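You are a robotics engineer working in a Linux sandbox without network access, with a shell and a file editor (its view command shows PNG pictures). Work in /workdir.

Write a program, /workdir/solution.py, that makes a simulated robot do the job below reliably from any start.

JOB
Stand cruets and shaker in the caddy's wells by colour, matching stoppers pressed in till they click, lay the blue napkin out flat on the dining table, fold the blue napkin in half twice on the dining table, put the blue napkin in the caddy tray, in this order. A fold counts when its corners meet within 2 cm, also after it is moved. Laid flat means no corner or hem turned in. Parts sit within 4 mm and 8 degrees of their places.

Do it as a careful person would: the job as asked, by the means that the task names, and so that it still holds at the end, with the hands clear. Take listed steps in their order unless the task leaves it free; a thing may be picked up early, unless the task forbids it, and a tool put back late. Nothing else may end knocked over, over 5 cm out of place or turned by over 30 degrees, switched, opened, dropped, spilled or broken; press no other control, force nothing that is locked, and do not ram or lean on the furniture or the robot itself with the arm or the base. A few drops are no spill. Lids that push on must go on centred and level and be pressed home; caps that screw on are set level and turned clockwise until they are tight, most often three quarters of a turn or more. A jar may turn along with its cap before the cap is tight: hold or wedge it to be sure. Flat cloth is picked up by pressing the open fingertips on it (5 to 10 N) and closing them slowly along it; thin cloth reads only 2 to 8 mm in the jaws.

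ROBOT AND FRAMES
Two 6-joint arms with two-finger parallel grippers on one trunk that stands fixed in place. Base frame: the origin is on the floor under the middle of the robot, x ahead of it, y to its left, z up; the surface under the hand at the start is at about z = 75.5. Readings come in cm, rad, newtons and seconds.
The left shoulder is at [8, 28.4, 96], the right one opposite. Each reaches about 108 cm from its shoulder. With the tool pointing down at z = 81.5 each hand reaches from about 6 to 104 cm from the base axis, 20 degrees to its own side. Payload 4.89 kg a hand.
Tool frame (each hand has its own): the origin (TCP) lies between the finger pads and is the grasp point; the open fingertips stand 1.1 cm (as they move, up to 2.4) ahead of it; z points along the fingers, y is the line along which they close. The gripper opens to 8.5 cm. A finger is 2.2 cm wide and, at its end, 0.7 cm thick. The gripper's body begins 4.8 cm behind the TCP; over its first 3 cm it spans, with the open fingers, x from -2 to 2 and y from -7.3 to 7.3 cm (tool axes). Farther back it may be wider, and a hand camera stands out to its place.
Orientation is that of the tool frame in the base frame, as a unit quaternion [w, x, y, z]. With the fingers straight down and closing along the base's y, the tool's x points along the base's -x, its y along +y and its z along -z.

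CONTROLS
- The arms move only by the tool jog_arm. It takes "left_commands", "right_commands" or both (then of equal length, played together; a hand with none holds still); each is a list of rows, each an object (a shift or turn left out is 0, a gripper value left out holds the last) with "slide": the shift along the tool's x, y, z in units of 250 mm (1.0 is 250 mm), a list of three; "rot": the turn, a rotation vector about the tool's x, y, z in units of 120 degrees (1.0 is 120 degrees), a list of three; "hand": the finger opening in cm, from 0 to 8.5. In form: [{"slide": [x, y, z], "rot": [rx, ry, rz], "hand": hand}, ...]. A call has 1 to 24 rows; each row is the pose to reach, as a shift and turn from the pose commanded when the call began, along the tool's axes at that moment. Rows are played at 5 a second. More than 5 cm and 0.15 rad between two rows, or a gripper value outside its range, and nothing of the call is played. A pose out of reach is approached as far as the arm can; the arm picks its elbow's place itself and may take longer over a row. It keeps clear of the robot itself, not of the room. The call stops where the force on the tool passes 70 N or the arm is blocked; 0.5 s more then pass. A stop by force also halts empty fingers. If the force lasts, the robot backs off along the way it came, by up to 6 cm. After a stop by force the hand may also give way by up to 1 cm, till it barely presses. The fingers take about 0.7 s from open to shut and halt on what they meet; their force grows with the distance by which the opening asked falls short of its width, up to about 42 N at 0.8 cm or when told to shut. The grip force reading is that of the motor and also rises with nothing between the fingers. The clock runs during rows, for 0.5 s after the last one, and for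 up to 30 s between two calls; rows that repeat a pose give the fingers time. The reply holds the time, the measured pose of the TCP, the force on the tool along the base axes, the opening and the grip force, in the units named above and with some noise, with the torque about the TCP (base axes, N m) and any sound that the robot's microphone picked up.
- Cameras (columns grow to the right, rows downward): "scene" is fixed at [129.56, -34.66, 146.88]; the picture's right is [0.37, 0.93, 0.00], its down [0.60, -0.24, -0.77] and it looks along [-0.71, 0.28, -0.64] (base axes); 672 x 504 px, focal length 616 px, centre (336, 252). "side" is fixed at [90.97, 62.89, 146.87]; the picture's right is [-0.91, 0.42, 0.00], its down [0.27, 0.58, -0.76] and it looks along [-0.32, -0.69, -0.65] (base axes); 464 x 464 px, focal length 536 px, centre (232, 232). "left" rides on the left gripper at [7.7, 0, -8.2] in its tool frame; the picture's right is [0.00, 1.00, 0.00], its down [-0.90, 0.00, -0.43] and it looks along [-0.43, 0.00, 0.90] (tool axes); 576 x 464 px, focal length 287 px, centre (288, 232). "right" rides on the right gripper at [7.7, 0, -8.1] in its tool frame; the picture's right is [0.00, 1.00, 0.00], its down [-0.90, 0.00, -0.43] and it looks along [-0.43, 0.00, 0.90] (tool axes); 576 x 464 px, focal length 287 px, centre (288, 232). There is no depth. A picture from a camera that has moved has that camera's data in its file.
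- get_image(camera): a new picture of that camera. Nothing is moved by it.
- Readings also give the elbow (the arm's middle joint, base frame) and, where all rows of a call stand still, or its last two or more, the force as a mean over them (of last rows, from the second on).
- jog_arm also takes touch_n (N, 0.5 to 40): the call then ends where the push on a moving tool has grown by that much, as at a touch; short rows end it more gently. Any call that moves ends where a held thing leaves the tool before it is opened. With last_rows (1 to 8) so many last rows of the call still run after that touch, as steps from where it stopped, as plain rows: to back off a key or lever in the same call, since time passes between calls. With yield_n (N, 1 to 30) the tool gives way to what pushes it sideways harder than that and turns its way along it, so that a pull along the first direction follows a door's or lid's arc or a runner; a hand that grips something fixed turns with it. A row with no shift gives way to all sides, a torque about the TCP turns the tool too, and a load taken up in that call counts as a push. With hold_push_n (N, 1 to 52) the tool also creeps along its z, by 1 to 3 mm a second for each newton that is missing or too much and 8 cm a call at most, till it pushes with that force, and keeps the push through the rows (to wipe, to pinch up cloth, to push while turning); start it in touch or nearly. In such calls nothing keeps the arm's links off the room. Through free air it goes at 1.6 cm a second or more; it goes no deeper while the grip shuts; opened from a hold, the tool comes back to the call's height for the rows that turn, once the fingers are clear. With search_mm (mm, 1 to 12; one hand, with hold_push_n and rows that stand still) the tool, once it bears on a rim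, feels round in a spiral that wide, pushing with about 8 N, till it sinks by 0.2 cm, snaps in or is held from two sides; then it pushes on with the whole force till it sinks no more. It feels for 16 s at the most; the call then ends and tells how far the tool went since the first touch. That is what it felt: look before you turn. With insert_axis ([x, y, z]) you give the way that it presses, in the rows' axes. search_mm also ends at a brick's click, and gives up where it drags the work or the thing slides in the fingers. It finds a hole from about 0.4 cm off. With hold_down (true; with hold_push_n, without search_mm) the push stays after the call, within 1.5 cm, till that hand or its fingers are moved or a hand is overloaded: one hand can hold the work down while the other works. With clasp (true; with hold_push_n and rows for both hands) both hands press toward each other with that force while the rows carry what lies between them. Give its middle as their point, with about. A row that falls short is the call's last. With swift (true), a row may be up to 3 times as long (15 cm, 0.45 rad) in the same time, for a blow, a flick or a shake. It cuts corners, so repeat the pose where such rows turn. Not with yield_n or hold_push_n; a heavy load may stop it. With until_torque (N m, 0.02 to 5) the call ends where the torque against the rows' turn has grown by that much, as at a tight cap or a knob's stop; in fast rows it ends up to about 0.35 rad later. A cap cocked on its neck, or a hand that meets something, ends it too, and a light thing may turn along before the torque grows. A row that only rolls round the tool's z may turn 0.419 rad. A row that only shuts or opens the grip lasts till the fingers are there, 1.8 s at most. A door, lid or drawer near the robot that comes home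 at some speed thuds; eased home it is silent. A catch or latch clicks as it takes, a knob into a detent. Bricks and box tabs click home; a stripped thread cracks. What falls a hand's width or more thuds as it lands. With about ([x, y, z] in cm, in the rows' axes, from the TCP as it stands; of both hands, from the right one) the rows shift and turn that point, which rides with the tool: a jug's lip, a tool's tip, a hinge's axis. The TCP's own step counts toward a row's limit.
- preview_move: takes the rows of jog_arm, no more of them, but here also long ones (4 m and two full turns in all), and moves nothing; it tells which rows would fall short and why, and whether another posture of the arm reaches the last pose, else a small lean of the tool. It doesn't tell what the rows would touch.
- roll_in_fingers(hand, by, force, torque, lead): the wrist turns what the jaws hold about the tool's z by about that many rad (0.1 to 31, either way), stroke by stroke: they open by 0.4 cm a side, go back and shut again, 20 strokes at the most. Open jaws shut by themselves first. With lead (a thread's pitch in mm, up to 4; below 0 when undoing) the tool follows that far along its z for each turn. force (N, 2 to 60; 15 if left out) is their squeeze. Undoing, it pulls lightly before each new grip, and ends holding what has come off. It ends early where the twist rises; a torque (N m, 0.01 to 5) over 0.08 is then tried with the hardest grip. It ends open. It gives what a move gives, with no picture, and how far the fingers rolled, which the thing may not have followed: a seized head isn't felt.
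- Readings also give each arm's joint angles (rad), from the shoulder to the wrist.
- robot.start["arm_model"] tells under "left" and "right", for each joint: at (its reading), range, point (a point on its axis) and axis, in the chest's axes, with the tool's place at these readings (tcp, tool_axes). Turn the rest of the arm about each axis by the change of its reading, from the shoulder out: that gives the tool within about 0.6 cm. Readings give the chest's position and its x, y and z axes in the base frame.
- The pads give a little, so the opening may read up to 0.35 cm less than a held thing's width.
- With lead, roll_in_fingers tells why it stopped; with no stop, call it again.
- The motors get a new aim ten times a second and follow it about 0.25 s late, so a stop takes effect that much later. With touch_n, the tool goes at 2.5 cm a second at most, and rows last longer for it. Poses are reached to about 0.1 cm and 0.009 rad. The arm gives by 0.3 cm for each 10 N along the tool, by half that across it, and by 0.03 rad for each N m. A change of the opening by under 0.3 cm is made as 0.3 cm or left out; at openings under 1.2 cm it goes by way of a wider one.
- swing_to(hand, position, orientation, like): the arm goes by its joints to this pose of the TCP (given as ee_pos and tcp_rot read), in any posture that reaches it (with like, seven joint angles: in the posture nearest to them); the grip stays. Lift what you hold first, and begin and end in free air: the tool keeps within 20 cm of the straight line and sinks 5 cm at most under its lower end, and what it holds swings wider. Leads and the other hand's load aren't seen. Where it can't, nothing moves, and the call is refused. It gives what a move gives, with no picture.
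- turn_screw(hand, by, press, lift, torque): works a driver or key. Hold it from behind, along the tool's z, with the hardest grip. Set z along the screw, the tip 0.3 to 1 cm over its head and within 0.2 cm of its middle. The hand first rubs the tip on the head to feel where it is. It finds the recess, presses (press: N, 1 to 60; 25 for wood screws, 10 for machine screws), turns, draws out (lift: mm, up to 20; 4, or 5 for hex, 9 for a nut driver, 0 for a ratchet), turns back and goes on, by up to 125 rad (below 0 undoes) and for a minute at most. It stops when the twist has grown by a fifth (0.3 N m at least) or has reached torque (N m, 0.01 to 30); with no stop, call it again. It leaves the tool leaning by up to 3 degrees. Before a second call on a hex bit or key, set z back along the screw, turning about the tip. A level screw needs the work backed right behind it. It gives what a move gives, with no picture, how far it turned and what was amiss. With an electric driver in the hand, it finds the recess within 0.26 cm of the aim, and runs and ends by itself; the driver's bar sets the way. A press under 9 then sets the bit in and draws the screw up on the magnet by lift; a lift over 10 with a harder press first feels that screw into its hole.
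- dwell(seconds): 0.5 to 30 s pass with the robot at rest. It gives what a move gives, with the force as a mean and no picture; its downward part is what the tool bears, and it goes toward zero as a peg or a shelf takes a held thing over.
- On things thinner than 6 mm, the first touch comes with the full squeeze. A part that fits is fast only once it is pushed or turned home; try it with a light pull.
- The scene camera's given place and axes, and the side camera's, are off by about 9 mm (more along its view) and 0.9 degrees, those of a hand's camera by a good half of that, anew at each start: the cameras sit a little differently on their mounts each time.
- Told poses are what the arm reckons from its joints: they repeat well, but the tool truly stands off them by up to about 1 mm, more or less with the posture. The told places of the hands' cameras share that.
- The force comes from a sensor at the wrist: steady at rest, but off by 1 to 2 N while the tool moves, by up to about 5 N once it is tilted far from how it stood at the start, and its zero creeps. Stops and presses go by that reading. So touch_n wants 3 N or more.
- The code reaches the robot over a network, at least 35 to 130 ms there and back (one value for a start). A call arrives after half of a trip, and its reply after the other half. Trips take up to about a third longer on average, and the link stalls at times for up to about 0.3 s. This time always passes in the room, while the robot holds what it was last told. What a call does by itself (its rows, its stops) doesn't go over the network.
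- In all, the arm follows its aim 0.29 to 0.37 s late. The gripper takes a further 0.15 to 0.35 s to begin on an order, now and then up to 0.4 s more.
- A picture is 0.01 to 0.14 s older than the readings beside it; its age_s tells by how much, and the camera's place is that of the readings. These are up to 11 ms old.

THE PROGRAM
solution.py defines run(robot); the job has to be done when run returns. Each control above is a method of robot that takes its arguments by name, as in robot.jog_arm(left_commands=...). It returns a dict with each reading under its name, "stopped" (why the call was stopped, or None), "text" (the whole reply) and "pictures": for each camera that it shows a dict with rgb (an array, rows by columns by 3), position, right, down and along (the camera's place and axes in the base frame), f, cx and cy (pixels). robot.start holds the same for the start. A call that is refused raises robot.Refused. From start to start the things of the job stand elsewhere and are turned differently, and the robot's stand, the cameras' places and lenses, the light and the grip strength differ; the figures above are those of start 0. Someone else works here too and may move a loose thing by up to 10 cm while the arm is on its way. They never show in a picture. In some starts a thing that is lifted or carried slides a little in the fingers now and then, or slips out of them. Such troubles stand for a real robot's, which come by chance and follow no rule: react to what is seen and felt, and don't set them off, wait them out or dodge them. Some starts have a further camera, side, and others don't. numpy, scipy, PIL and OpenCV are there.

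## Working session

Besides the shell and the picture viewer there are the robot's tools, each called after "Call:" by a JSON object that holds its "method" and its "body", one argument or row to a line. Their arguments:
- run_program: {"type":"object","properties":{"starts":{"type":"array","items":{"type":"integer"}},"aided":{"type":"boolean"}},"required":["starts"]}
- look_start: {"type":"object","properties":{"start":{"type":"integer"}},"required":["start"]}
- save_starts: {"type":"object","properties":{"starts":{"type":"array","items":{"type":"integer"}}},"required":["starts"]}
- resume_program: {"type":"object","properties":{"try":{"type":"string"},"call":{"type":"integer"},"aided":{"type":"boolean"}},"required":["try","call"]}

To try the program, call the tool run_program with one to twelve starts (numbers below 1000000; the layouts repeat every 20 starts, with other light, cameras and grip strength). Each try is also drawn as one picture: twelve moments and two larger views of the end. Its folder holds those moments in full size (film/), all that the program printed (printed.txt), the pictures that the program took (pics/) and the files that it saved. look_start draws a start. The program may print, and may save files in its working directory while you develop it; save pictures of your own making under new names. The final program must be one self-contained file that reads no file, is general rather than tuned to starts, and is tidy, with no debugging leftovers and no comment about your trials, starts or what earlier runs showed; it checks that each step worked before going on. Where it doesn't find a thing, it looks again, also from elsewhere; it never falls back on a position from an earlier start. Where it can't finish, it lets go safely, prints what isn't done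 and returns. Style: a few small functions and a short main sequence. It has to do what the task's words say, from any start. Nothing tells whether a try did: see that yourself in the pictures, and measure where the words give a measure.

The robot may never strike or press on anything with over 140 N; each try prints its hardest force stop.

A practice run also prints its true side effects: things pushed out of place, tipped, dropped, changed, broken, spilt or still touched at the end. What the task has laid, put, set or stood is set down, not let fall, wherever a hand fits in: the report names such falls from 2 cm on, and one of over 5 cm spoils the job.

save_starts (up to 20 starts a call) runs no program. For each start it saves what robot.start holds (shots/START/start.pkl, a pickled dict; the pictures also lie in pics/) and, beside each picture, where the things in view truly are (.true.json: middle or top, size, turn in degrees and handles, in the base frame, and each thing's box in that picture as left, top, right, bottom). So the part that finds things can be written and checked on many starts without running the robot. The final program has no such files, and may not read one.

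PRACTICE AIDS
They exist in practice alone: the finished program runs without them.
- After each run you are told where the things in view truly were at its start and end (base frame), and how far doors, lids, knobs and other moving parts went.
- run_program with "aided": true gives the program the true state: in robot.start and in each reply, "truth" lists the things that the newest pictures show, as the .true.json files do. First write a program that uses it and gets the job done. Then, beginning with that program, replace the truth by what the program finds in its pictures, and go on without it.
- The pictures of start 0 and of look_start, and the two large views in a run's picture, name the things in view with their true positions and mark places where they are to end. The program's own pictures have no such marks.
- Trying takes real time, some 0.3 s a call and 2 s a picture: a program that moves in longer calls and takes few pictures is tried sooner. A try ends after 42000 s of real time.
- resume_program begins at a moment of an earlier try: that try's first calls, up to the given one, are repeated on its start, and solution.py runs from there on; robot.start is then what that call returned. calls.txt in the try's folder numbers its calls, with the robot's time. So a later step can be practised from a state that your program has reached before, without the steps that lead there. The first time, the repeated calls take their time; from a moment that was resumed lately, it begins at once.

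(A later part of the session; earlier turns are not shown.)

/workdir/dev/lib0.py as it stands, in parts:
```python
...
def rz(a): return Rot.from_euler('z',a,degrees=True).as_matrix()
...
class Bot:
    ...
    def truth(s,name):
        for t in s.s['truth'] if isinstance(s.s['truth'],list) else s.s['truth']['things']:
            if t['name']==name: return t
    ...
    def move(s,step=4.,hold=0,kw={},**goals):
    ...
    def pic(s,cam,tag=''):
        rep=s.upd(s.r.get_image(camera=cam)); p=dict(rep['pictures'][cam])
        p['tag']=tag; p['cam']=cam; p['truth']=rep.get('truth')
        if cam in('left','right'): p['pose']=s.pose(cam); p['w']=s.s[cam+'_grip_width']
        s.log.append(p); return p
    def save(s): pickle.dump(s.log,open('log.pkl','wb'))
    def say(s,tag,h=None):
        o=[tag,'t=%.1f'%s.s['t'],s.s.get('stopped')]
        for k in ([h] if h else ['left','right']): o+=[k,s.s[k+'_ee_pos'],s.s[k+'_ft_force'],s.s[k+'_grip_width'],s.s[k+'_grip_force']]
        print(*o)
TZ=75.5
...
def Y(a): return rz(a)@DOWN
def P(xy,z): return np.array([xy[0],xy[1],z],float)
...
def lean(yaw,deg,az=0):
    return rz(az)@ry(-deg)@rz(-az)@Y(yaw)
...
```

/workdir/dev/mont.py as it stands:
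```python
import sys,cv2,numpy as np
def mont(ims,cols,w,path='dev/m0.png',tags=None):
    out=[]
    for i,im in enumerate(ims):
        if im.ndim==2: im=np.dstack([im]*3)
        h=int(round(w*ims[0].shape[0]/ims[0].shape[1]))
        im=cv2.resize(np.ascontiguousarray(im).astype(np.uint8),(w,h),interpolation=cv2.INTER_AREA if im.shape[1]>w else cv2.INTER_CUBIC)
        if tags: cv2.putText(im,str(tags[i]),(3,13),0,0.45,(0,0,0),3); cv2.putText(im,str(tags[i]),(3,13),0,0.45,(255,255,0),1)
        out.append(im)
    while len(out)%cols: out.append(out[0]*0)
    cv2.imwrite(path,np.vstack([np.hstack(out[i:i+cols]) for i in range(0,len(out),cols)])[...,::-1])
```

View /workdir/dev/m0.png

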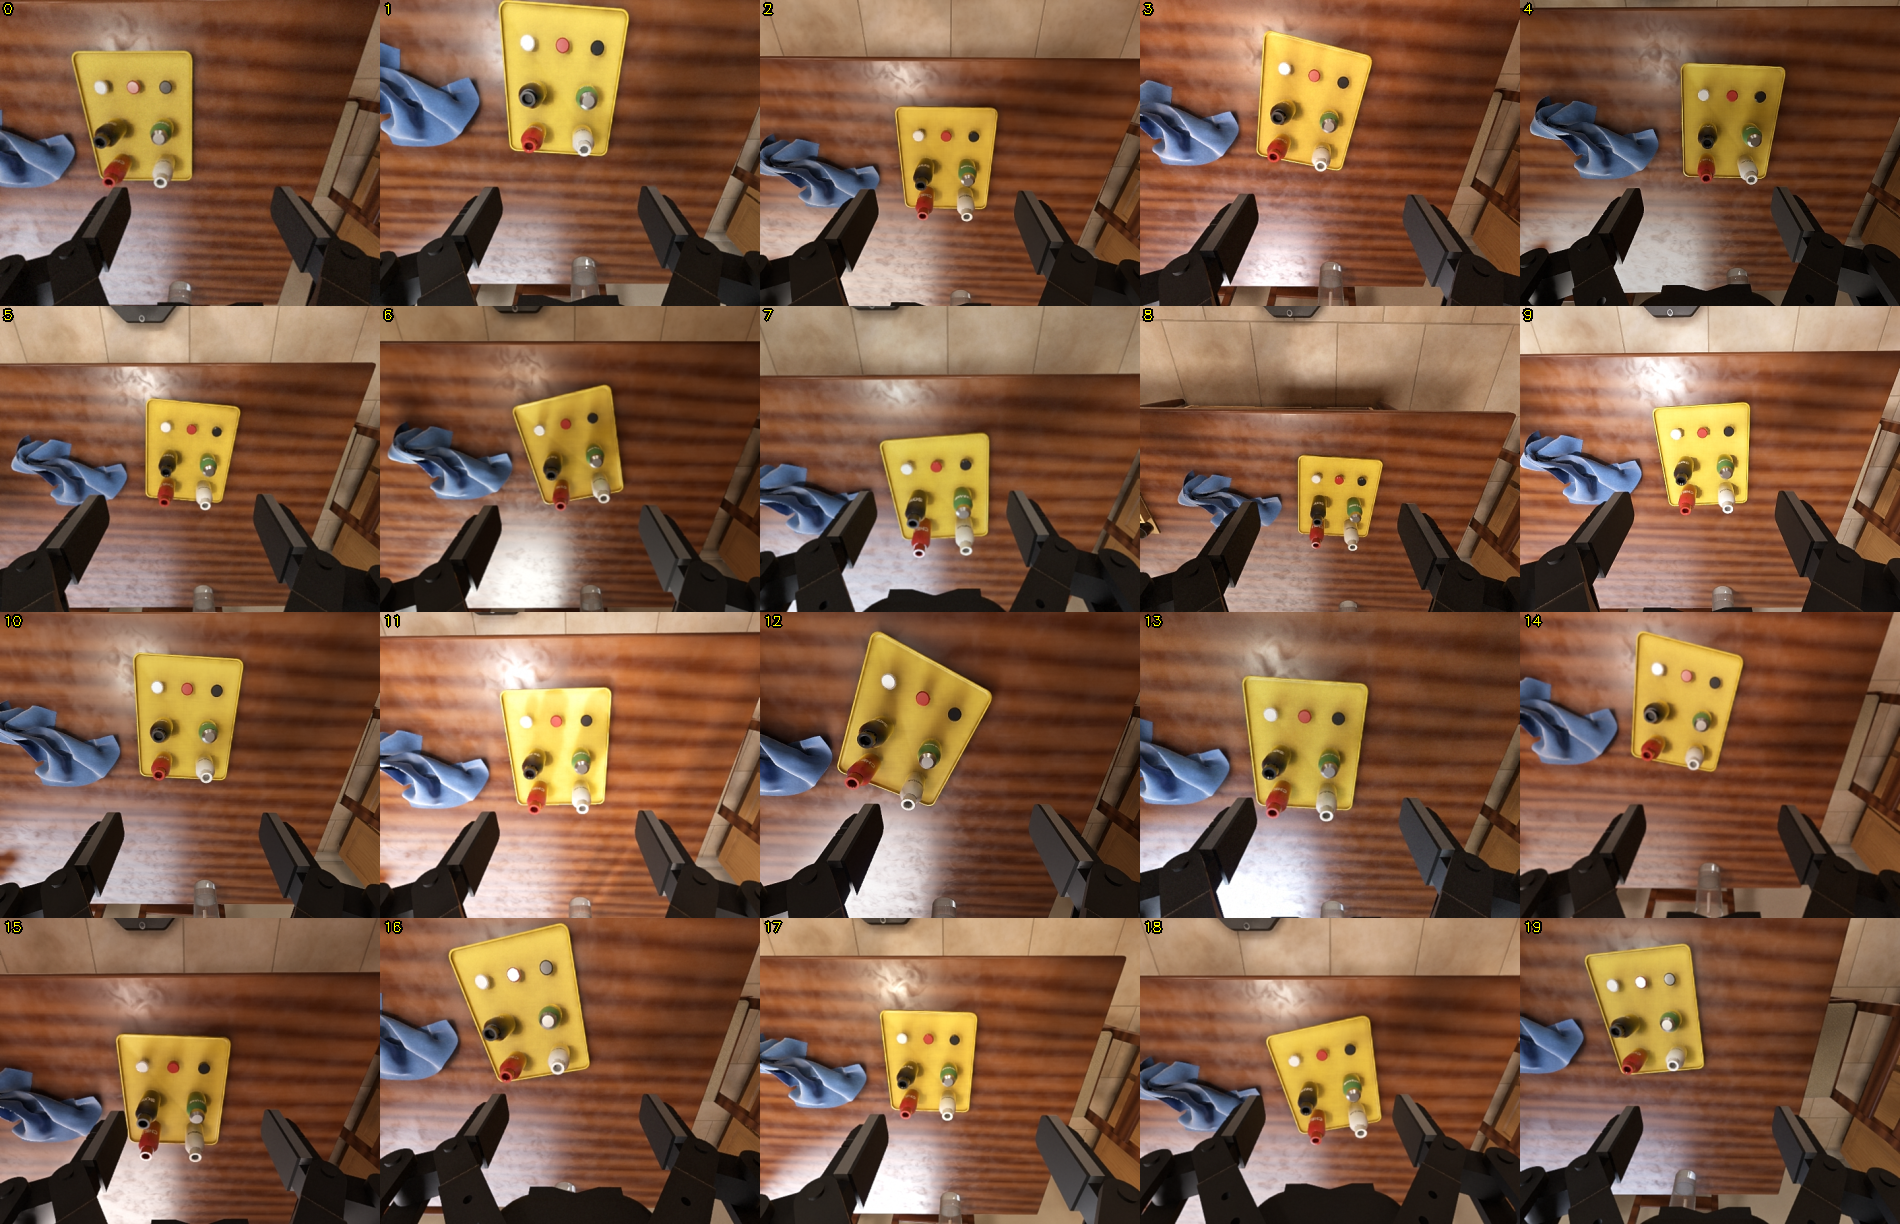

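View /workdir/dev/m1.png

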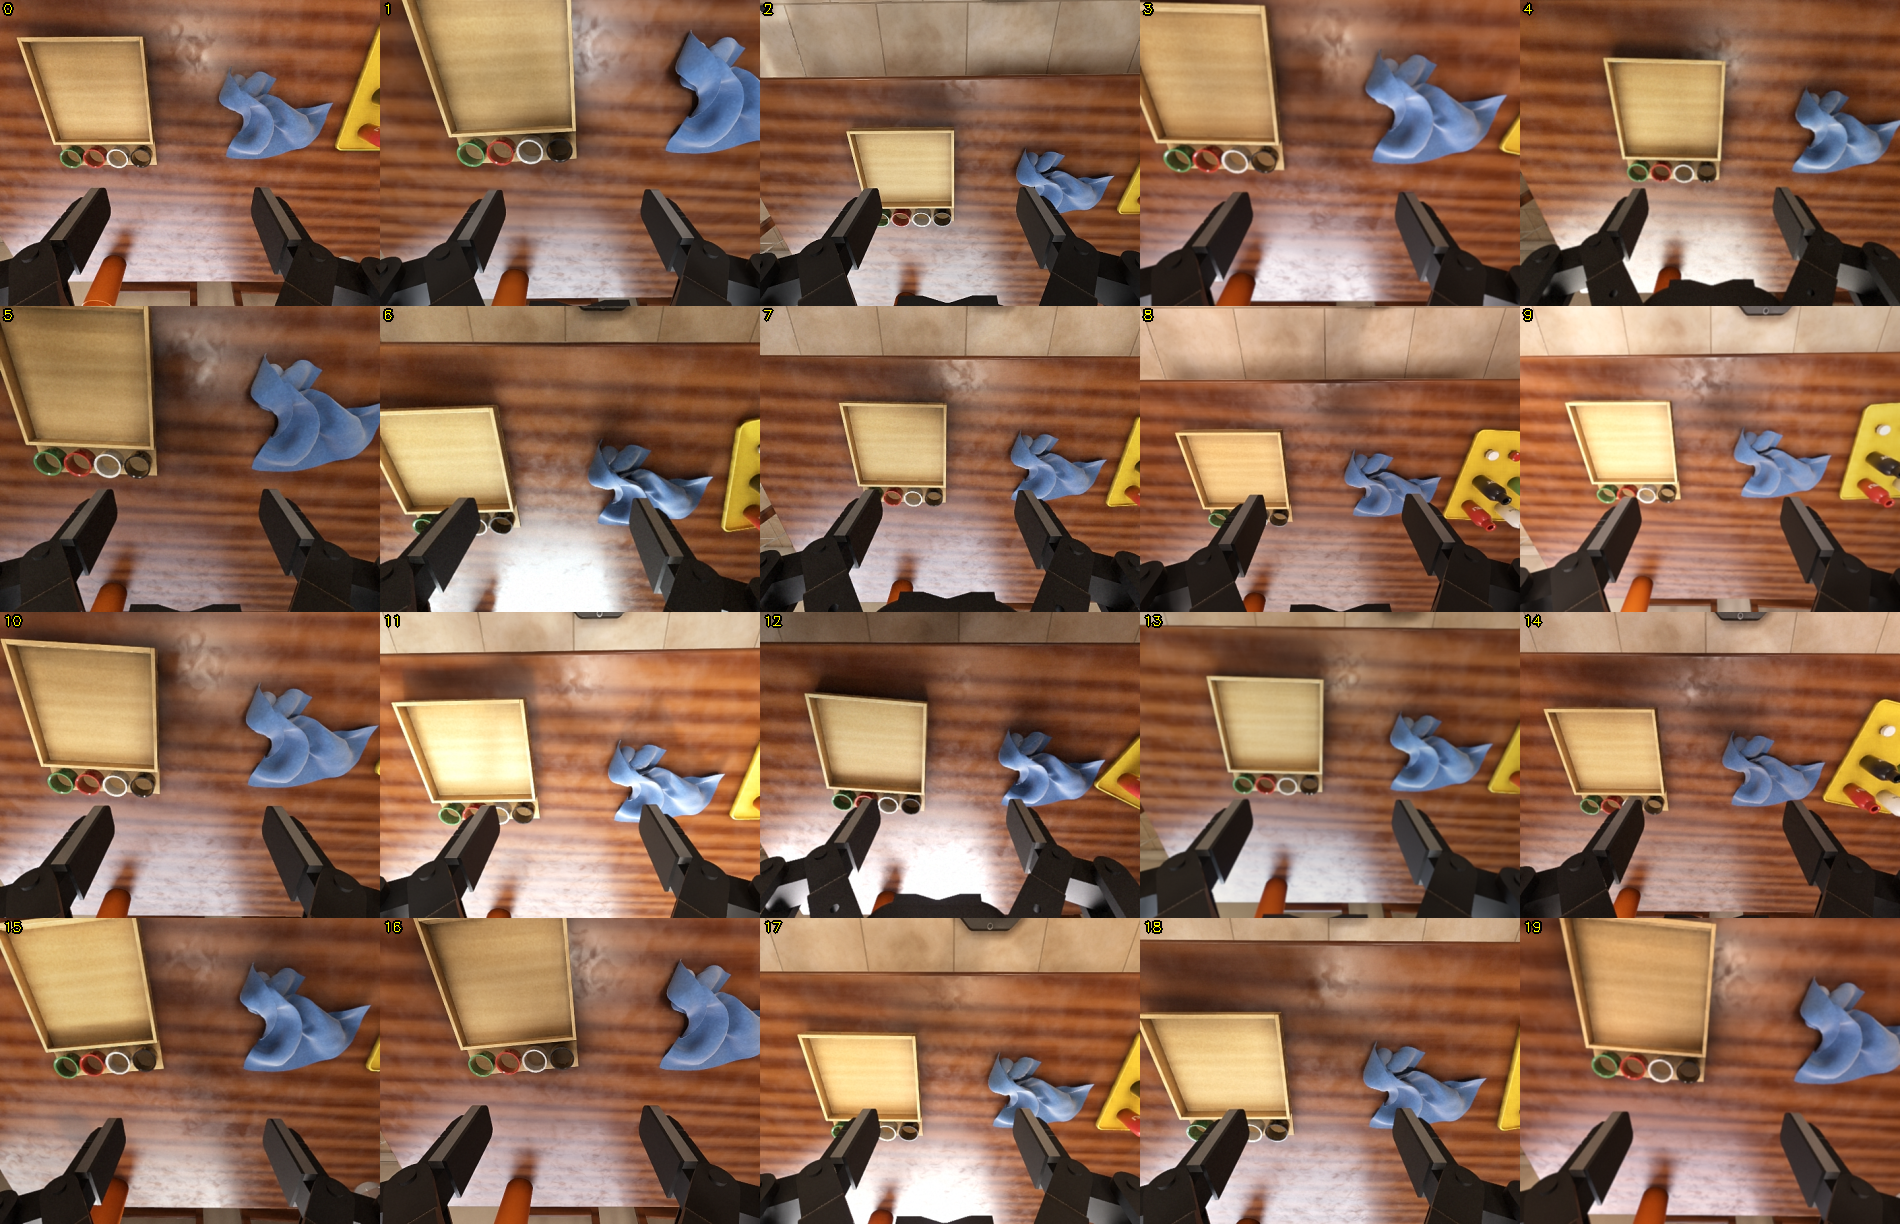

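```bash
cd /workdir; cat > dev/e20.py <<'E'
def lookpose(T,H,yaw,ang=10):
    f=rz(yaw)@[1,0,0]
    return P(T,TZ+H-8.2)+f*(7.7-H*np.tan(np.radians(ang))),Y(yaw),8.5
def run(robot):
    b=Bot(robot); t0=time.time()
    tr=np.array(b.truth('yellow drying tray')['centre']); cd=b.truth('table caddy')
    w=np.array(cd['centre'])+rz(cd['yaw']+90)@[10,0,0]
    for yaw in (0,80,-80):
        b.move(left=lookpose(tr,28,yaw),right=lookpose(w,22,yaw),hold=1)
        b.say('yaw%d'%yaw)
        b.pic('left','y%d'%yaw); b.pic('right','y%d'%yaw)
    b.move(left=(P(tr+[-14,0,0],92),Y(0)),right=(P(w+[-8,0,0],88),Y(0)))
    b.move(left=(P(tr+[-12,0,0],84),lean(0,35)),right=(P(w+[-6,0,0],84),lean(0,35)),hold=1)
    b.say('side'); b.pic('left','side'); b.pic('right','side')
    b.save(); print('real',time.time()-t0)
E
cat dev/lib0.py dev/e20.py > solution.py
```

```text
(no output)
```

Call:
{"method": "run_program", "body": {
  "starts": [0,6,8,11,12,16],
  "aided": true
}}

```text
start 0: the program ran to its end; ended at 17 s after 13 calls; force stops 0; side effects: none; picture: runs/015_start0/film.png
truly, at the start (base frame, cm): table caddy middle [66.0, -36.0, 77.0], turned -90.0 degrees; soy cruet middle [63.3, 21.5, 80.0], turned -90.0 degrees; vinegar cruet middle [70.8, 30.5, 80.0], turned -90.0 degrees; chili cruet middle [70.8, 21.5, 80.0], turned -90.0 degrees; sesame shaker middle [63.3, 30.5, 79.2], turned -90.0 degrees; black stopper middle [55.8, 31.6, 77.0], turned -90.0 degrees; white stopper middle [55.8, 20.6, 77.0], turned -90.0 degrees; red stopper middle [55.8, 26.1, 77.0], turned -90.0 degrees; blue napkin middle [66.5, -2.9, 77.4], its own corners [[57.6, -9.1, 75.7], [60.0, -0.1, 75.6], [64.3, 11.3, 77.3], [77.2, -8.7, 75.6]], 33% lying open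; dining table top [85.0, -5.0, 75.5], turned 90.0 degrees; caddy tray top [62.9, -36.0, 76.1], turned -90.0 degrees; yellow drying tray middle [62.8, 26.0, 76.0], turned -90.0 degrees
truly, at the end (base frame, cm): table caddy middle [66.0, -36.0, 77.0], turned -90.0 degrees; soy cruet middle [63.3, 21.5, 80.0], turned -90.0 degrees; vinegar cruet middle [70.8, 30.5, 80.0], turned -90.0 degrees; chili cruet middle [70.8, 21.5, 80.0], turned -90.0 degrees; sesame shaker middle [63.3, 30.5, 79.2], turned -90.0 degrees; black stopper middle [55.8, 31.6, 77.0], turned -90.0 degrees; white stopper middle [55.8, 20.6, 77.0], turned -90.0 degrees; red stopper middle [55.8, 26.1, 77.0], turned -90.0 degrees; blue napkin middle [66.5, -2.9, 77.4], its own corners [[57.6, -9.1, 75.7], [60.0, -0.1, 75.6], [64.3, 11.3, 77.3], [77.2, -8.7, 75.6]], 33% lying open; dining table top [85.0, -5.0, 75.5], turned 90.0 degrees; caddy tray top [62.9, -36.0, 76.1], turned -90.0 degrees; yellow drying tray middle [62.8, 26.0, 76.0], turned -90.0 degrees
yaw0 t=2.5 None left [65.54, 25.98, 95.31] [0.2, 0.2, 0.3] 8.51 0.0 right [79.85, -36.05, 89.3] [-0.7, -0.1, 0.2] 8.51 0.2
yaw80 t=5.8 None left [63.3, 28.72, 95.29] [0.5, -0.3, -0.1] 8.51 0.0 right [76.67, -32.2, 89.32] [0.3, -0.3, 0.5] 8.51 0.0
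yaw-80 t=11.4 None left [63.21, 23.28, 95.28] [0.2, 0.2, -0.2] 8.51 0.0 right [76.6, -39.79, 89.34] [0.0, 0.6, 0.4] 8.51 0.1
side t=16.4 None left [50.79, 26.03, 84.02] [0.9, 2.1, 0.2] 8.51 0.1 right [69.97, -35.97, 83.98] [-0.7, -0.1, 2.7] 8.51 0.1
real 21.35530996322632

start 6: the program ran to its end; ended at 16 s after 13 calls; force stops 0; side effects: none; picture: runs/015_start6/film.png
truly, at the start (base frame, cm): table caddy middle [65.4, -36.8, 77.0], turned -88.0 degrees; soy cruet middle [66.0, 21.6, 80.0], turned -77.0 degrees; vinegar cruet middle [71.4, 32.0, 80.0], turned -77.0 degrees; chili cruet middle [73.4, 23.2, 80.0], turned -77.0 degrees; sesame shaker middle [64.1, 30.3, 79.2], turned -77.0 degrees; black stopper middle [56.5, 29.7, 77.0], turned -77.0 degrees; white stopper middle [58.9, 18.9, 77.0], turned -77.0 degrees; red stopper middle [57.7, 24.3, 77.0], turned -77.0 degrees; blue napkin middle [66.5, -2.9, 77.4], its own corners [[57.6, -9.1, 75.7], [60.0, -0.1, 75.6], [64.3, 11.3, 77.3], [77.2, -8.7, 75.6]], 33% lying open; dining table top [85.0, -5.0, 75.5], turned 90.0 degrees; caddy tray top [62.3, -36.9, 76.1], turned -88.0 degrees; yellow drying tray middle [64.6, 25.8, 76.0], turned -77.0 degrees
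truly, at the end (base frame, cm): table caddy middle [65.4, -36.8, 77.0], turned -88.0 degrees; soy cruet middle [66.0, 21.6, 80.0], turned -77.0 degrees; vinegar cruet middle [71.4, 32.0, 80.0], turned -77.0 degrees; chili cruet middle [73.4, 23.2, 80.0], turned -77.0 degrees; sesame shaker middle [64.1, 30.3, 79.2], turned -77.0 degrees; black stopper middle [56.5, 29.7, 77.0], turned -77.0 degrees; white stopper middle [58.9, 18.9, 77.0], turned -77.0 degrees; red stopper middle [57.7, 24.3, 77.0], turned -77.0 degrees; blue napkin middle [66.5, -2.9, 77.4], its own corners [[57.6, -9.1, 75.7], [60.0, -0.1, 75.6], [64.3, 11.3, 77.3], [77.2, -8.7, 75.6]], 33% lying open; dining table top [85.0, -5.0, 75.5], turned 90.0 degrees; caddy tray top [62.3, -36.9, 76.1], turned -88.0 degrees; yellow drying tray middle [64.6, 25.8, 76.0], turned -77.0 degrees
yaw0 t=2.7 None left [67.34, 25.8, 95.31] [-0.2, -0.4, 0.1] 8.51 0.1 right [79.16, -36.49, 89.25] [-0.4, -0.1, 0.0] 8.51 0.0
yaw80 t=5.8 None left [65.05, 28.48, 95.3] [0.0, 0.3, -0.5] 8.51 0.1 right [76.09, -32.61, 89.32] [0.3, -0.4, -0.1] 8.51 0.0
yaw-80 t=11.2 None left [65.12, 23.09, 95.27] [0.0, 0.6, 0.1] 8.51 0.1 right [76.11, -40.23, 89.32] [0.3, 0.3, 0.7] 8.51 0.2
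side t=16.0 None left [52.59, 25.8, 84.11] [-0.7, -1.0, -2.1] 8.51 0.0 right [69.37, -36.53, 84.02] [0.8, -0.8, 0.1] 8.51 0.1
real 22.790483474731445

start 8: the program ran to its end; ended at 18 s after 13 calls; force stops 0; side effects: none; picture: runs/015_start8/film.png
truly, at the start (base frame, cm): table caddy middle [76.0, -41.0, 77.0], turned -90.0 degrees; soy cruet middle [76.2, 16.9, 80.0], turned -94.0 degrees; vinegar cruet middle [84.3, 25.4, 80.0], turned -94.0 degrees; chili cruet middle [83.7, 16.4, 80.0], turned -94.0 degrees; sesame shaker middle [76.8, 25.9, 79.2], turned -94.0 degrees; black stopper middle [69.3, 27.3, 77.0], turned -94.0 degrees; white stopper middle [68.7, 16.4, 77.0], turned -94.0 degrees; red stopper middle [69.0, 21.9, 77.0], turned -94.0 degrees; blue napkin middle [76.5, -7.9, 77.4], its own corners [[67.6, -14.1, 75.7], [70.0, -5.1, 75.6], [74.3, 6.3, 77.3], [87.2, -13.7, 75.6]], 33% lying open; dining table top [95.0, -10.0, 75.5], turned 90.0 degrees; caddy tray top [72.9, -41.0, 76.1], turned -90.0 degrees; yellow drying tray middle [76.0, 21.4, 76.0], turned -94.0 degrees
truly, at the end (base frame, cm): table caddy middle [76.0, -41.0, 77.0], turned -90.0 degrees; soy cruet middle [76.2, 16.9, 80.0], turned -94.0 degrees; vinegar cruet middle [84.3, 25.4, 80.0], turned -94.0 degrees; chili cruet middle [83.7, 16.4, 80.0], turned -94.0 degrees; sesame shaker middle [76.8, 25.9, 79.2], turned -94.0 degrees; black stopper middle [69.3, 27.3, 77.0], turned -94.0 degrees; white stopper middle [68.7, 16.4, 77.0], turned -94.0 degrees; red stopper middle [69.0, 21.9, 77.0], turned -94.0 degrees; blue napkin middle [76.5, -7.9, 77.4], its own corners [[67.6, -14.1, 75.7], [70.0, -5.1, 75.6], [74.3, 6.3, 77.3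], [87.2, -13.7, 75.6]], 33% lying open; dining table top [95.0, -10.0, 75.5], turned 90.0 degrees; caddy tray top [72.9, -41.0, 76.1], turned -90.0 degrees; yellow drying tray middle [76.0, 21.4, 76.0], turned -94.0 degrees
yaw0 t=3.1 None left [78.73, 21.38, 95.23] [-0.4, -0.3, 0.1] 8.53 0.0 right [89.8, -40.98, 89.28] [0.2, -0.2, 0.4] 8.53 0.2
yaw80 t=6.5 None left [76.51, 24.14, 95.34] [-0.1, -0.9, -0.1] 8.53 0.1 right [86.68, -37.23, 89.33] [0.0, -0.4, 0.1] 8.53 0.1
yaw-80 t=12.1 None left [76.44, 18.72, 95.3] [0.4, -0.1, 0.3] 8.53 0.1 right [86.65, -44.82, 89.26] [0.0, 0.0, 0.1] 8.53 0.1
side t=17.3 None left [63.97, 21.39, 84.06] [2.0, 0.0, 0.4] 8.53 0.1 right [79.91, -41.05, 84.1] [1.9, 1.9, 2.1] 8.53 0.0
real 23.398521900177002

start 11: the program ran to its end; ended at 17 s after 13 calls; force stops 0; side effects: none; picture: runs/015_start11/film.png
truly, at the start (base frame, cm): table caddy middle [63.2, -31.8, 77.0], turned -89.0 degrees; soy cruet middle [64.4, 27.5, 80.0], turned -89.0 degrees; vinegar cruet middle [71.8, 36.6, 80.0], turned -89.0 degrees; chili cruet middle [71.9, 27.6, 80.0], turned -89.0 degrees; sesame shaker middle [64.3, 36.5, 79.2], turned -89.0 degrees; black stopper middle [56.8, 37.4, 77.0], turned -89.0 degrees; white stopper middle [56.9, 26.4, 77.0], turned -89.0 degrees; red stopper middle [56.8, 31.9, 77.0], turned -89.0 degrees; blue napkin middle [66.5, 2.1, 77.4], its own corners [[57.6, -4.1, 75.7], [60.0, 4.9, 75.6], [64.3, 16.3, 77.3], [77.2, -3.7, 75.6]], 33% lying open; dining table top [85.0, 0.0, 75.5], turned 90.0 degrees; caddy tray top [60.1, -31.8, 76.1], turned -89.0 degrees; yellow drying tray middle [63.8, 32.0, 76.0], turned -89.0 degrees
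truly, at the end (base frame, cm): table caddy middle [63.2, -31.8, 77.0], turned -89.0 degrees; soy cruet middle [64.4, 27.5, 80.0], turned -89.0 degrees; vinegar cruet middle [71.8, 36.6, 80.0], turned -89.0 degrees; chili cruet middle [71.9, 27.6, 80.0], turned -89.0 degrees; sesame shaker middle [64.3, 36.5, 79.2], turned -89.0 degrees; black stopper middle [56.8, 37.4, 77.0], turned -89.0 degrees; white stopper middle [56.9, 26.4, 77.0], turned -89.0 degrees; red stopper middle [56.8, 31.9, 77.0], turned -89.0 degrees; blue napkin middle [66.5, 2.1, 77.4], its own corners [[57.6, -4.1, 75.7], [60.0, 4.9, 75.6], [64.3, 16.3, 77.3], [77.2, -3.7, 75.6]], 33% lying open; dining table top [85.0, 0.0, 75.5], turned 90.0 degrees; caddy tray top [60.1, -31.8, 76.1], turned -89.0 degrees; yellow drying tray middle [63.8, 32.0, 76.0], turned -89.0 degrees
yaw0 t=2.6 None left [66.49, 32.05, 95.29] [-0.2, 0.1, 0.0] 8.51 0.1 right [77.0, -31.6, 89.3] [-0.1, 0.1, 0.7] 8.51 0.0
yaw80 t=5.9 None left [64.38, 34.67, 95.33] [0.1, 0.1, 0.0] 8.51 0.0 right [73.91, -27.85, 89.33] [0.1, -0.3, 0.0] 8.51 0.0
yaw-80 t=11.4 None left [64.21, 29.31, 95.32] [0.5, 0.2, -0.2] 8.51 0.0 right [73.83, -35.43, 89.32] [0.3, 0.0, 0.6] 8.51 0.1
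side t=16.5 None left [51.81, 31.94, 84.03] [-0.5, 0.3, -0.2] 8.51 0.1 right [67.24, -31.6, 84.01] [0.3, 1.0, -0.7] 8.51 0.1
real 20.69293212890625

start 12: the program ran to its end; ended at 17 s after 13 calls; force stops 0; side effects: none; picture: runs/015_start12/film.png
truly, at the start (base frame, cm): table caddy middle [70.0, -27.4, 77.0], turned -95.0 degrees; soy cruet middle [68.0, 32.0, 80.0], turned -116.0 degrees; vinegar cruet middle [78.7, 36.8, 80.0], turned -116.0 degrees; chili cruet middle [74.8, 28.7, 80.0], turned -116.0 degrees; sesame shaker middle [71.9, 40.1, 79.2], turned -116.0 degrees; black stopper middle [65.6, 44.3, 77.0], turned -116.0 degrees; white stopper middle [60.8, 34.4, 77.0], turned -116.0 degrees; red stopper middle [63.2, 39.3, 77.0], turned -116.0 degrees; blue napkin middle [71.5, 7.1, 77.4], its own corners [[62.6, 0.9, 75.7], [65.0, 9.9, 75.6], [69.3, 21.3, 77.3], [82.2, 1.3, 75.6]], 33% lying open; dining table top [90.0, 5.0, 75.5], turned 90.0 degrees; caddy tray top [66.9, -27.2, 76.1], turned -95.0 degrees; yellow drying tray middle [69.5, 36.3, 76.0], turned -116.0 degrees
truly, at the end (base frame, cm): table caddy middle [70.0, -27.4, 77.0], turned -95.0 degrees; soy cruet middle [68.0, 32.0, 80.0], turned -116.0 degrees; vinegar cruet middle [78.7, 36.8, 80.0], turned -116.0 degrees; chili cruet middle [74.8, 28.7, 80.0], turned -116.0 degrees; sesame shaker middle [71.9, 40.1, 79.2], turned -116.0 degrees; black stopper middle [65.6, 44.3, 77.0], turned -116.0 degrees; white stopper middle [60.8, 34.4, 77.0], turned -116.0 degrees; red stopper middle [63.2, 39.3, 77.0], turned -116.0 degrees; blue napkin middle [71.5, 7.1, 77.4], its own corners [[62.6, 0.9, 75.7], [65.0, 9.9, 75.6], [69.3, 21.3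, 77.3], [82.2, 1.3, 75.6]], 33% lying open; dining table top [90.0, 5.0, 75.5], turned 90.0 degrees; caddy tray top [66.9, -27.2, 76.1], turned -95.0 degrees; yellow drying tray middle [69.5, 36.3, 76.0], turned -116.0 degrees
yaw0 t=2.6 None left [72.26, 36.3, 95.27] [0.6, 0.0, 0.3] 8.53 0.0 right [83.75, -28.27, 89.28] [0.0, 0.3, 0.0] 8.53 0.1
yaw80 t=6.0 None left [69.96, 39.03, 95.31] [0.4, -0.3, 0.4] 8.53 0.0 right [80.67, -24.5, 89.3] [0.2, -0.2, -0.2] 8.53 0.1
yaw-80 t=11.7 None left [69.95, 33.57, 95.32] [0.4, 0.1, 0.4] 8.53 0.0 right [80.57, -31.98, 89.35] [0.0, 0.3, -0.2] 8.53 0.1
side t=17.0 None left [57.52, 36.29, 83.96] [-0.1, 0.5, -1.1] 8.53 0.0 right [73.98, -28.27, 84.0] [1.0, -0.7, -0.8] 8.53 0.0
real 23.132057189941406

start 16: the program ran to its end; ended at 17 s after 13 calls; force stops 0; side effects: none; picture: runs/015_start16/film.png
truly, at the start (base frame, cm): table caddy middle [64.8, -42.5, 77.0], turned -85.0 degrees; soy cruet middle [65.3, 16.8, 80.0], turned -80.0 degrees; vinegar cruet middle [71.0, 27.0, 80.0], turned -80.0 degrees; chili cruet middle [72.7, 18.1, 80.0], turned -80.0 degrees; sesame shaker middle [63.7, 25.6, 79.2], turned -80.0 degrees; black stopper middle [56.1, 25.2, 77.0], turned -80.0 degrees; white stopper middle [58.1, 14.4, 77.0], turned -80.0 degrees; red stopper middle [57.1, 19.8, 77.0], turned -80.0 degrees; blue napkin middle [66.5, -7.8, 77.4], its own corners [[57.6, -14.1, 75.7], [60.0, -5.1, 75.6], [64.3, 6.4, 77.3], [77.2, -13.6, 75.6]], 33% lying open; dining table top [85.0, -10.0, 75.5], turned 90.0 degrees; caddy tray top [61.7, -42.7, 76.1], turned -85.0 degrees; yellow drying tray middle [64.0, 21.1, 76.0], turned -80.0 degrees
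truly, at the end (base frame, cm): table caddy middle [64.8, -42.5, 77.0], turned -85.0 degrees; soy cruet middle [65.3, 16.8, 80.0], turned -80.0 degrees; vinegar cruet middle [71.0, 27.0, 80.0], turned -80.0 degrees; chili cruet middle [72.7, 18.1, 80.0], turned -80.0 degrees; sesame shaker middle [63.7, 25.6, 79.2], turned -80.0 degrees; black stopper middle [56.1, 25.2, 77.0], turned -80.0 degrees; white stopper middle [58.1, 14.4, 77.0], turned -80.0 degrees; red stopper middle [57.1, 19.8, 77.0], turned -80.0 degrees; blue napkin middle [66.5, -7.8, 77.4], its own corners [[57.6, -14.1, 75.7], [60.0, -5.1, 75.6], [64.3, 6.4, 77.3], [77.2, -13.6, 75.6]], 33% lying open; dining table top [85.0, -10.0, 75.5], turned 90.0 degrees; caddy tray top [61.7, -42.7, 76.1], turned -85.0 degrees; yellow drying tray middle [64.0, 21.1, 76.0], turned -80.0 degrees
yaw0 t=2.2 None left [66.77, 21.04, 95.22] [0.2, 0.1, 0.2] 8.51 0.0 right [78.53, -41.71, 89.33] [0.2, -0.2, 0.3] 8.51 0.1
yaw80 t=5.6 None left [64.47, 23.88, 95.42] [0.1, -0.2, 0.0] 8.51 0.1 right [75.49, -37.86, 89.27] [0.4, -0.6, 0.2] 8.51 0.1
yaw-80 t=11.3 None left [64.43, 18.36, 95.22] [0.1, 0.4, -0.1] 8.51 0.1 right [75.42, -45.34, 89.28] [-0.2, 0.6, -0.5] 8.51 0.0
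side t=16.5 None left [51.99, 21.16, 84.02] [-1.1, 0.5, 1.0] 8.51 0.0 right [68.77, -41.67, 84.03] [-0.5, -0.7, -0.7] 8.51 0.1
real 22.415399312973022
```

```bash
cd /workdir; ls runs | tail -7
```

```text
014_start0
015_start0
015_start11
015_start12
015_start16
015_start6
015_start8
```

```bash
cd /workdir; python3 - <<'E'
import sys,pickle; sys.path.insert(0,'dev')
from mont import *
L=pickle.load(open('runs/015_start0/log.pkl','rb'))
L2=pickle.load(open('runs/015_start11/log.pkl','rb'))
mont([L[i]['rgb'] for i in (6,7,0,1)]+[L2[i]['rgb'] for i in (2,3)],2,900)
E
```

```text
(no output)
```

View /workdir/dev/m0.png

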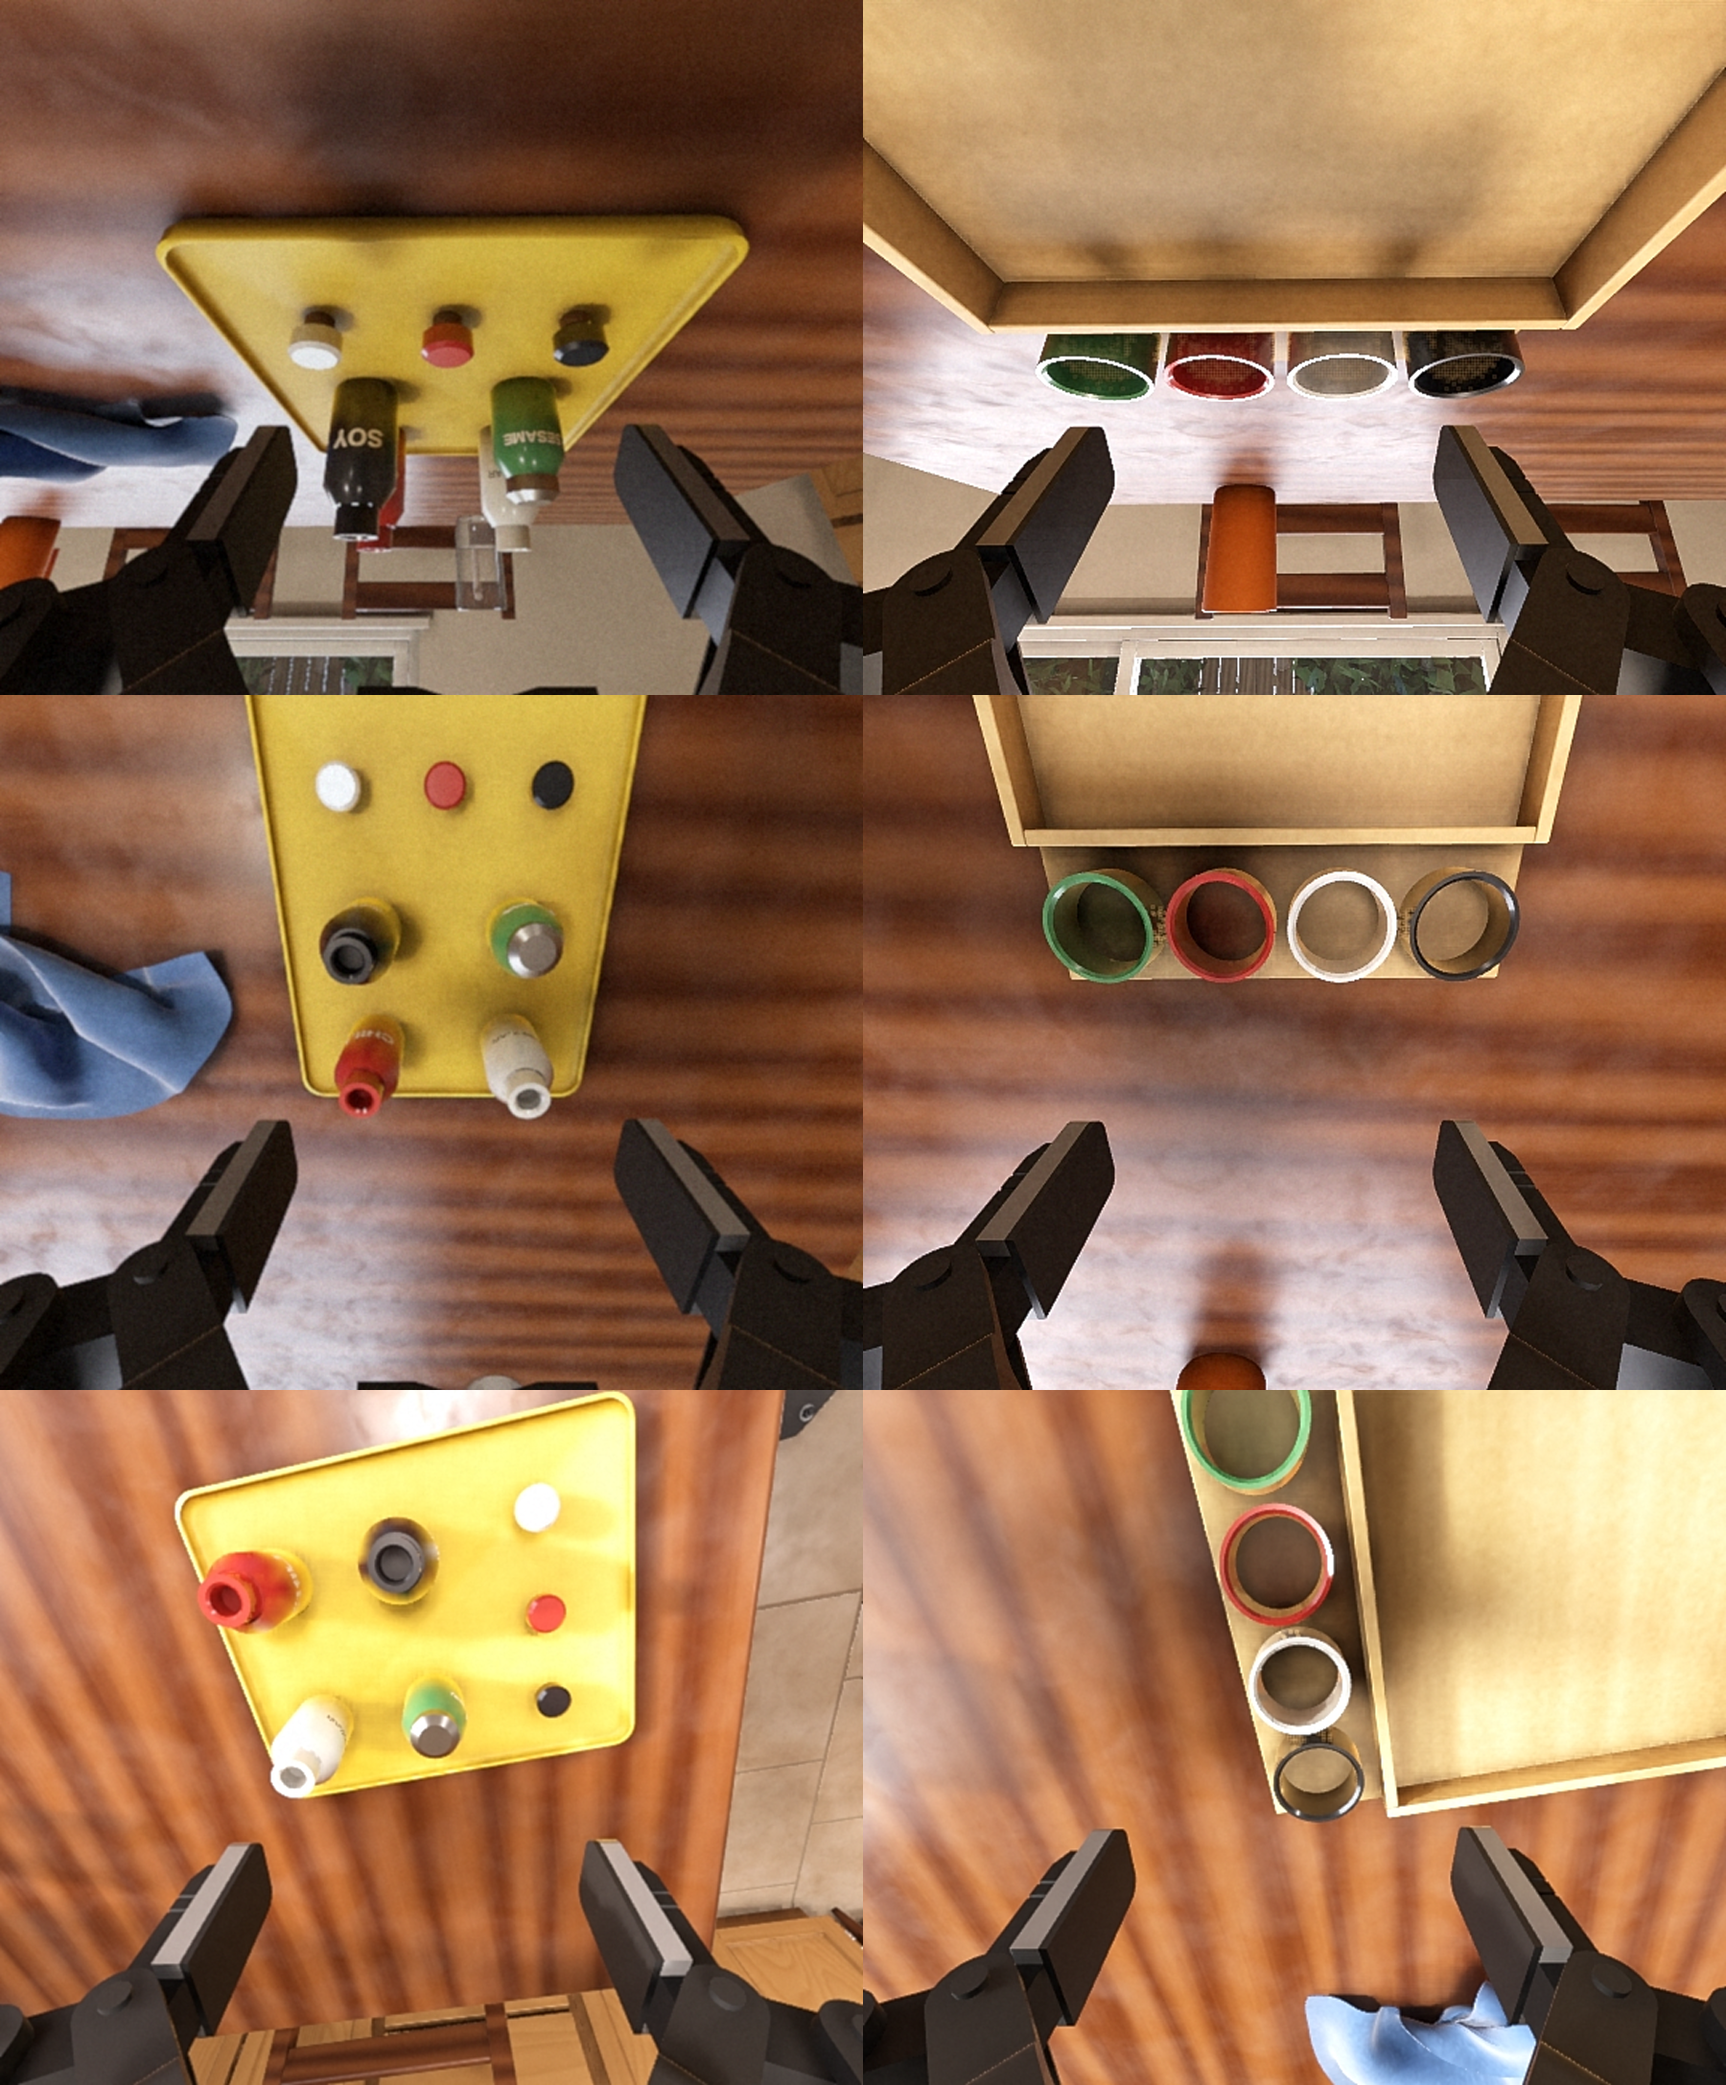

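```bash
cd /workdir; cat > dev/v0.py <<'E'
import sys,pickle,numpy as np,cv2; sys.path.insert(0,'/workdir/dev')
from mont import *
from scipy.spatial.transform import Rotation as Rot
def proj(p,X):
    d=np.asarray(X,float)-p['position']; z=d@p['along']
    return np.stack([p['cx']-.5+p['f']*(d@p['right'])/z,p['cy']-.5+p['f']*(d@p['down'])/z],-1)
def samp(p,X,im=None):
    uv=proj(p,X).astype(np.float32)
    return cv2.remap(p['rgb'] if im is None else im,uv[...,0],uv[...,1],cv2.INTER_CUBIC)
def top(p,c,z,half,res=0.03):
    g=np.arange(-half,half+1e-6,res); X,Yy=np.meshgrid(c[0]+g,c[1]+g,indexing='ij')
    return samp(p,np.dstack([X,Yy,np.full_like(X,z)]))
def T(p,name):
    return next((t for t in p['truth'] if t['name']==name),None)
E
python3 - <<'E'
import sys; sys.path.insert(0,'dev')
from v0 import *
L=pickle.load(open('runs/015_start12/log.pkl','rb'))
ims=[]
for i in (0,2,4):
  p=L[i]
  for n in ['soy cruet','chili cruet','vinegar cruet','sesame shaker','black stopper','red stopper','white stopper']:
    t=T(p,n); im=top(p,t['centre'],t['foot_top_z'][1],3,0.025).copy()
    cv2.circle(im,(120,120),44,(0,255,255),1)
    ims.append(im)
mont(ims,7,240)
ims=[]
for i in (1,3,5):
  p=L[i]; t=T(p,'table caddy'); c=np.array(t['centre'])+Rot.from_euler('z',t['yaw']+90,degrees=True).apply([10,0,0])
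  ims.append(top(p,c,78.5,12,0.04))
mont(ims,3,600,'dev/m1.png')
p=L[6]
# side profile: vertical plane through bottle facing the camera
ims=[]
for s in (0,8,11,16):
  p=pickle.load(open(f'runs/015_start{s}/log.pkl','rb'))[6]
  for n in ['soy cruet','sesame shaker','red stopper']:
    t=T(p,n); c=np.array(t['centre']); v=c-p['position']; v[2]=0; v/=np.linalg.norm(v); u=np.array([-v[1],v[0],0])
    a,z=np.meshgrid(np.arange(-3,3,0.025),np.arange(85.5,75.5,-0.025))
    im=samp(p,np.array([c[0],c[1],0])+a[...,None]*u+z[...,None]*[0,0,1]).copy()
    for k in range(10): cv2.line(im,(0,20+40*k),(12,20+40*k),(0,255,255),1)
    ims.append(im)
mont(ims[:8],8,240,'dev/m2.png')
a=[cv2.imread(f'dev/m{i}.png') for i in range(3)]
a=[cv2.copyMakeBorder(x,0,0,0,1920-x.shape[1],0) for x in a]
cv2.imwrite('dev/m0.png',np.vstack(a))
E
```

```text
(no output)
```

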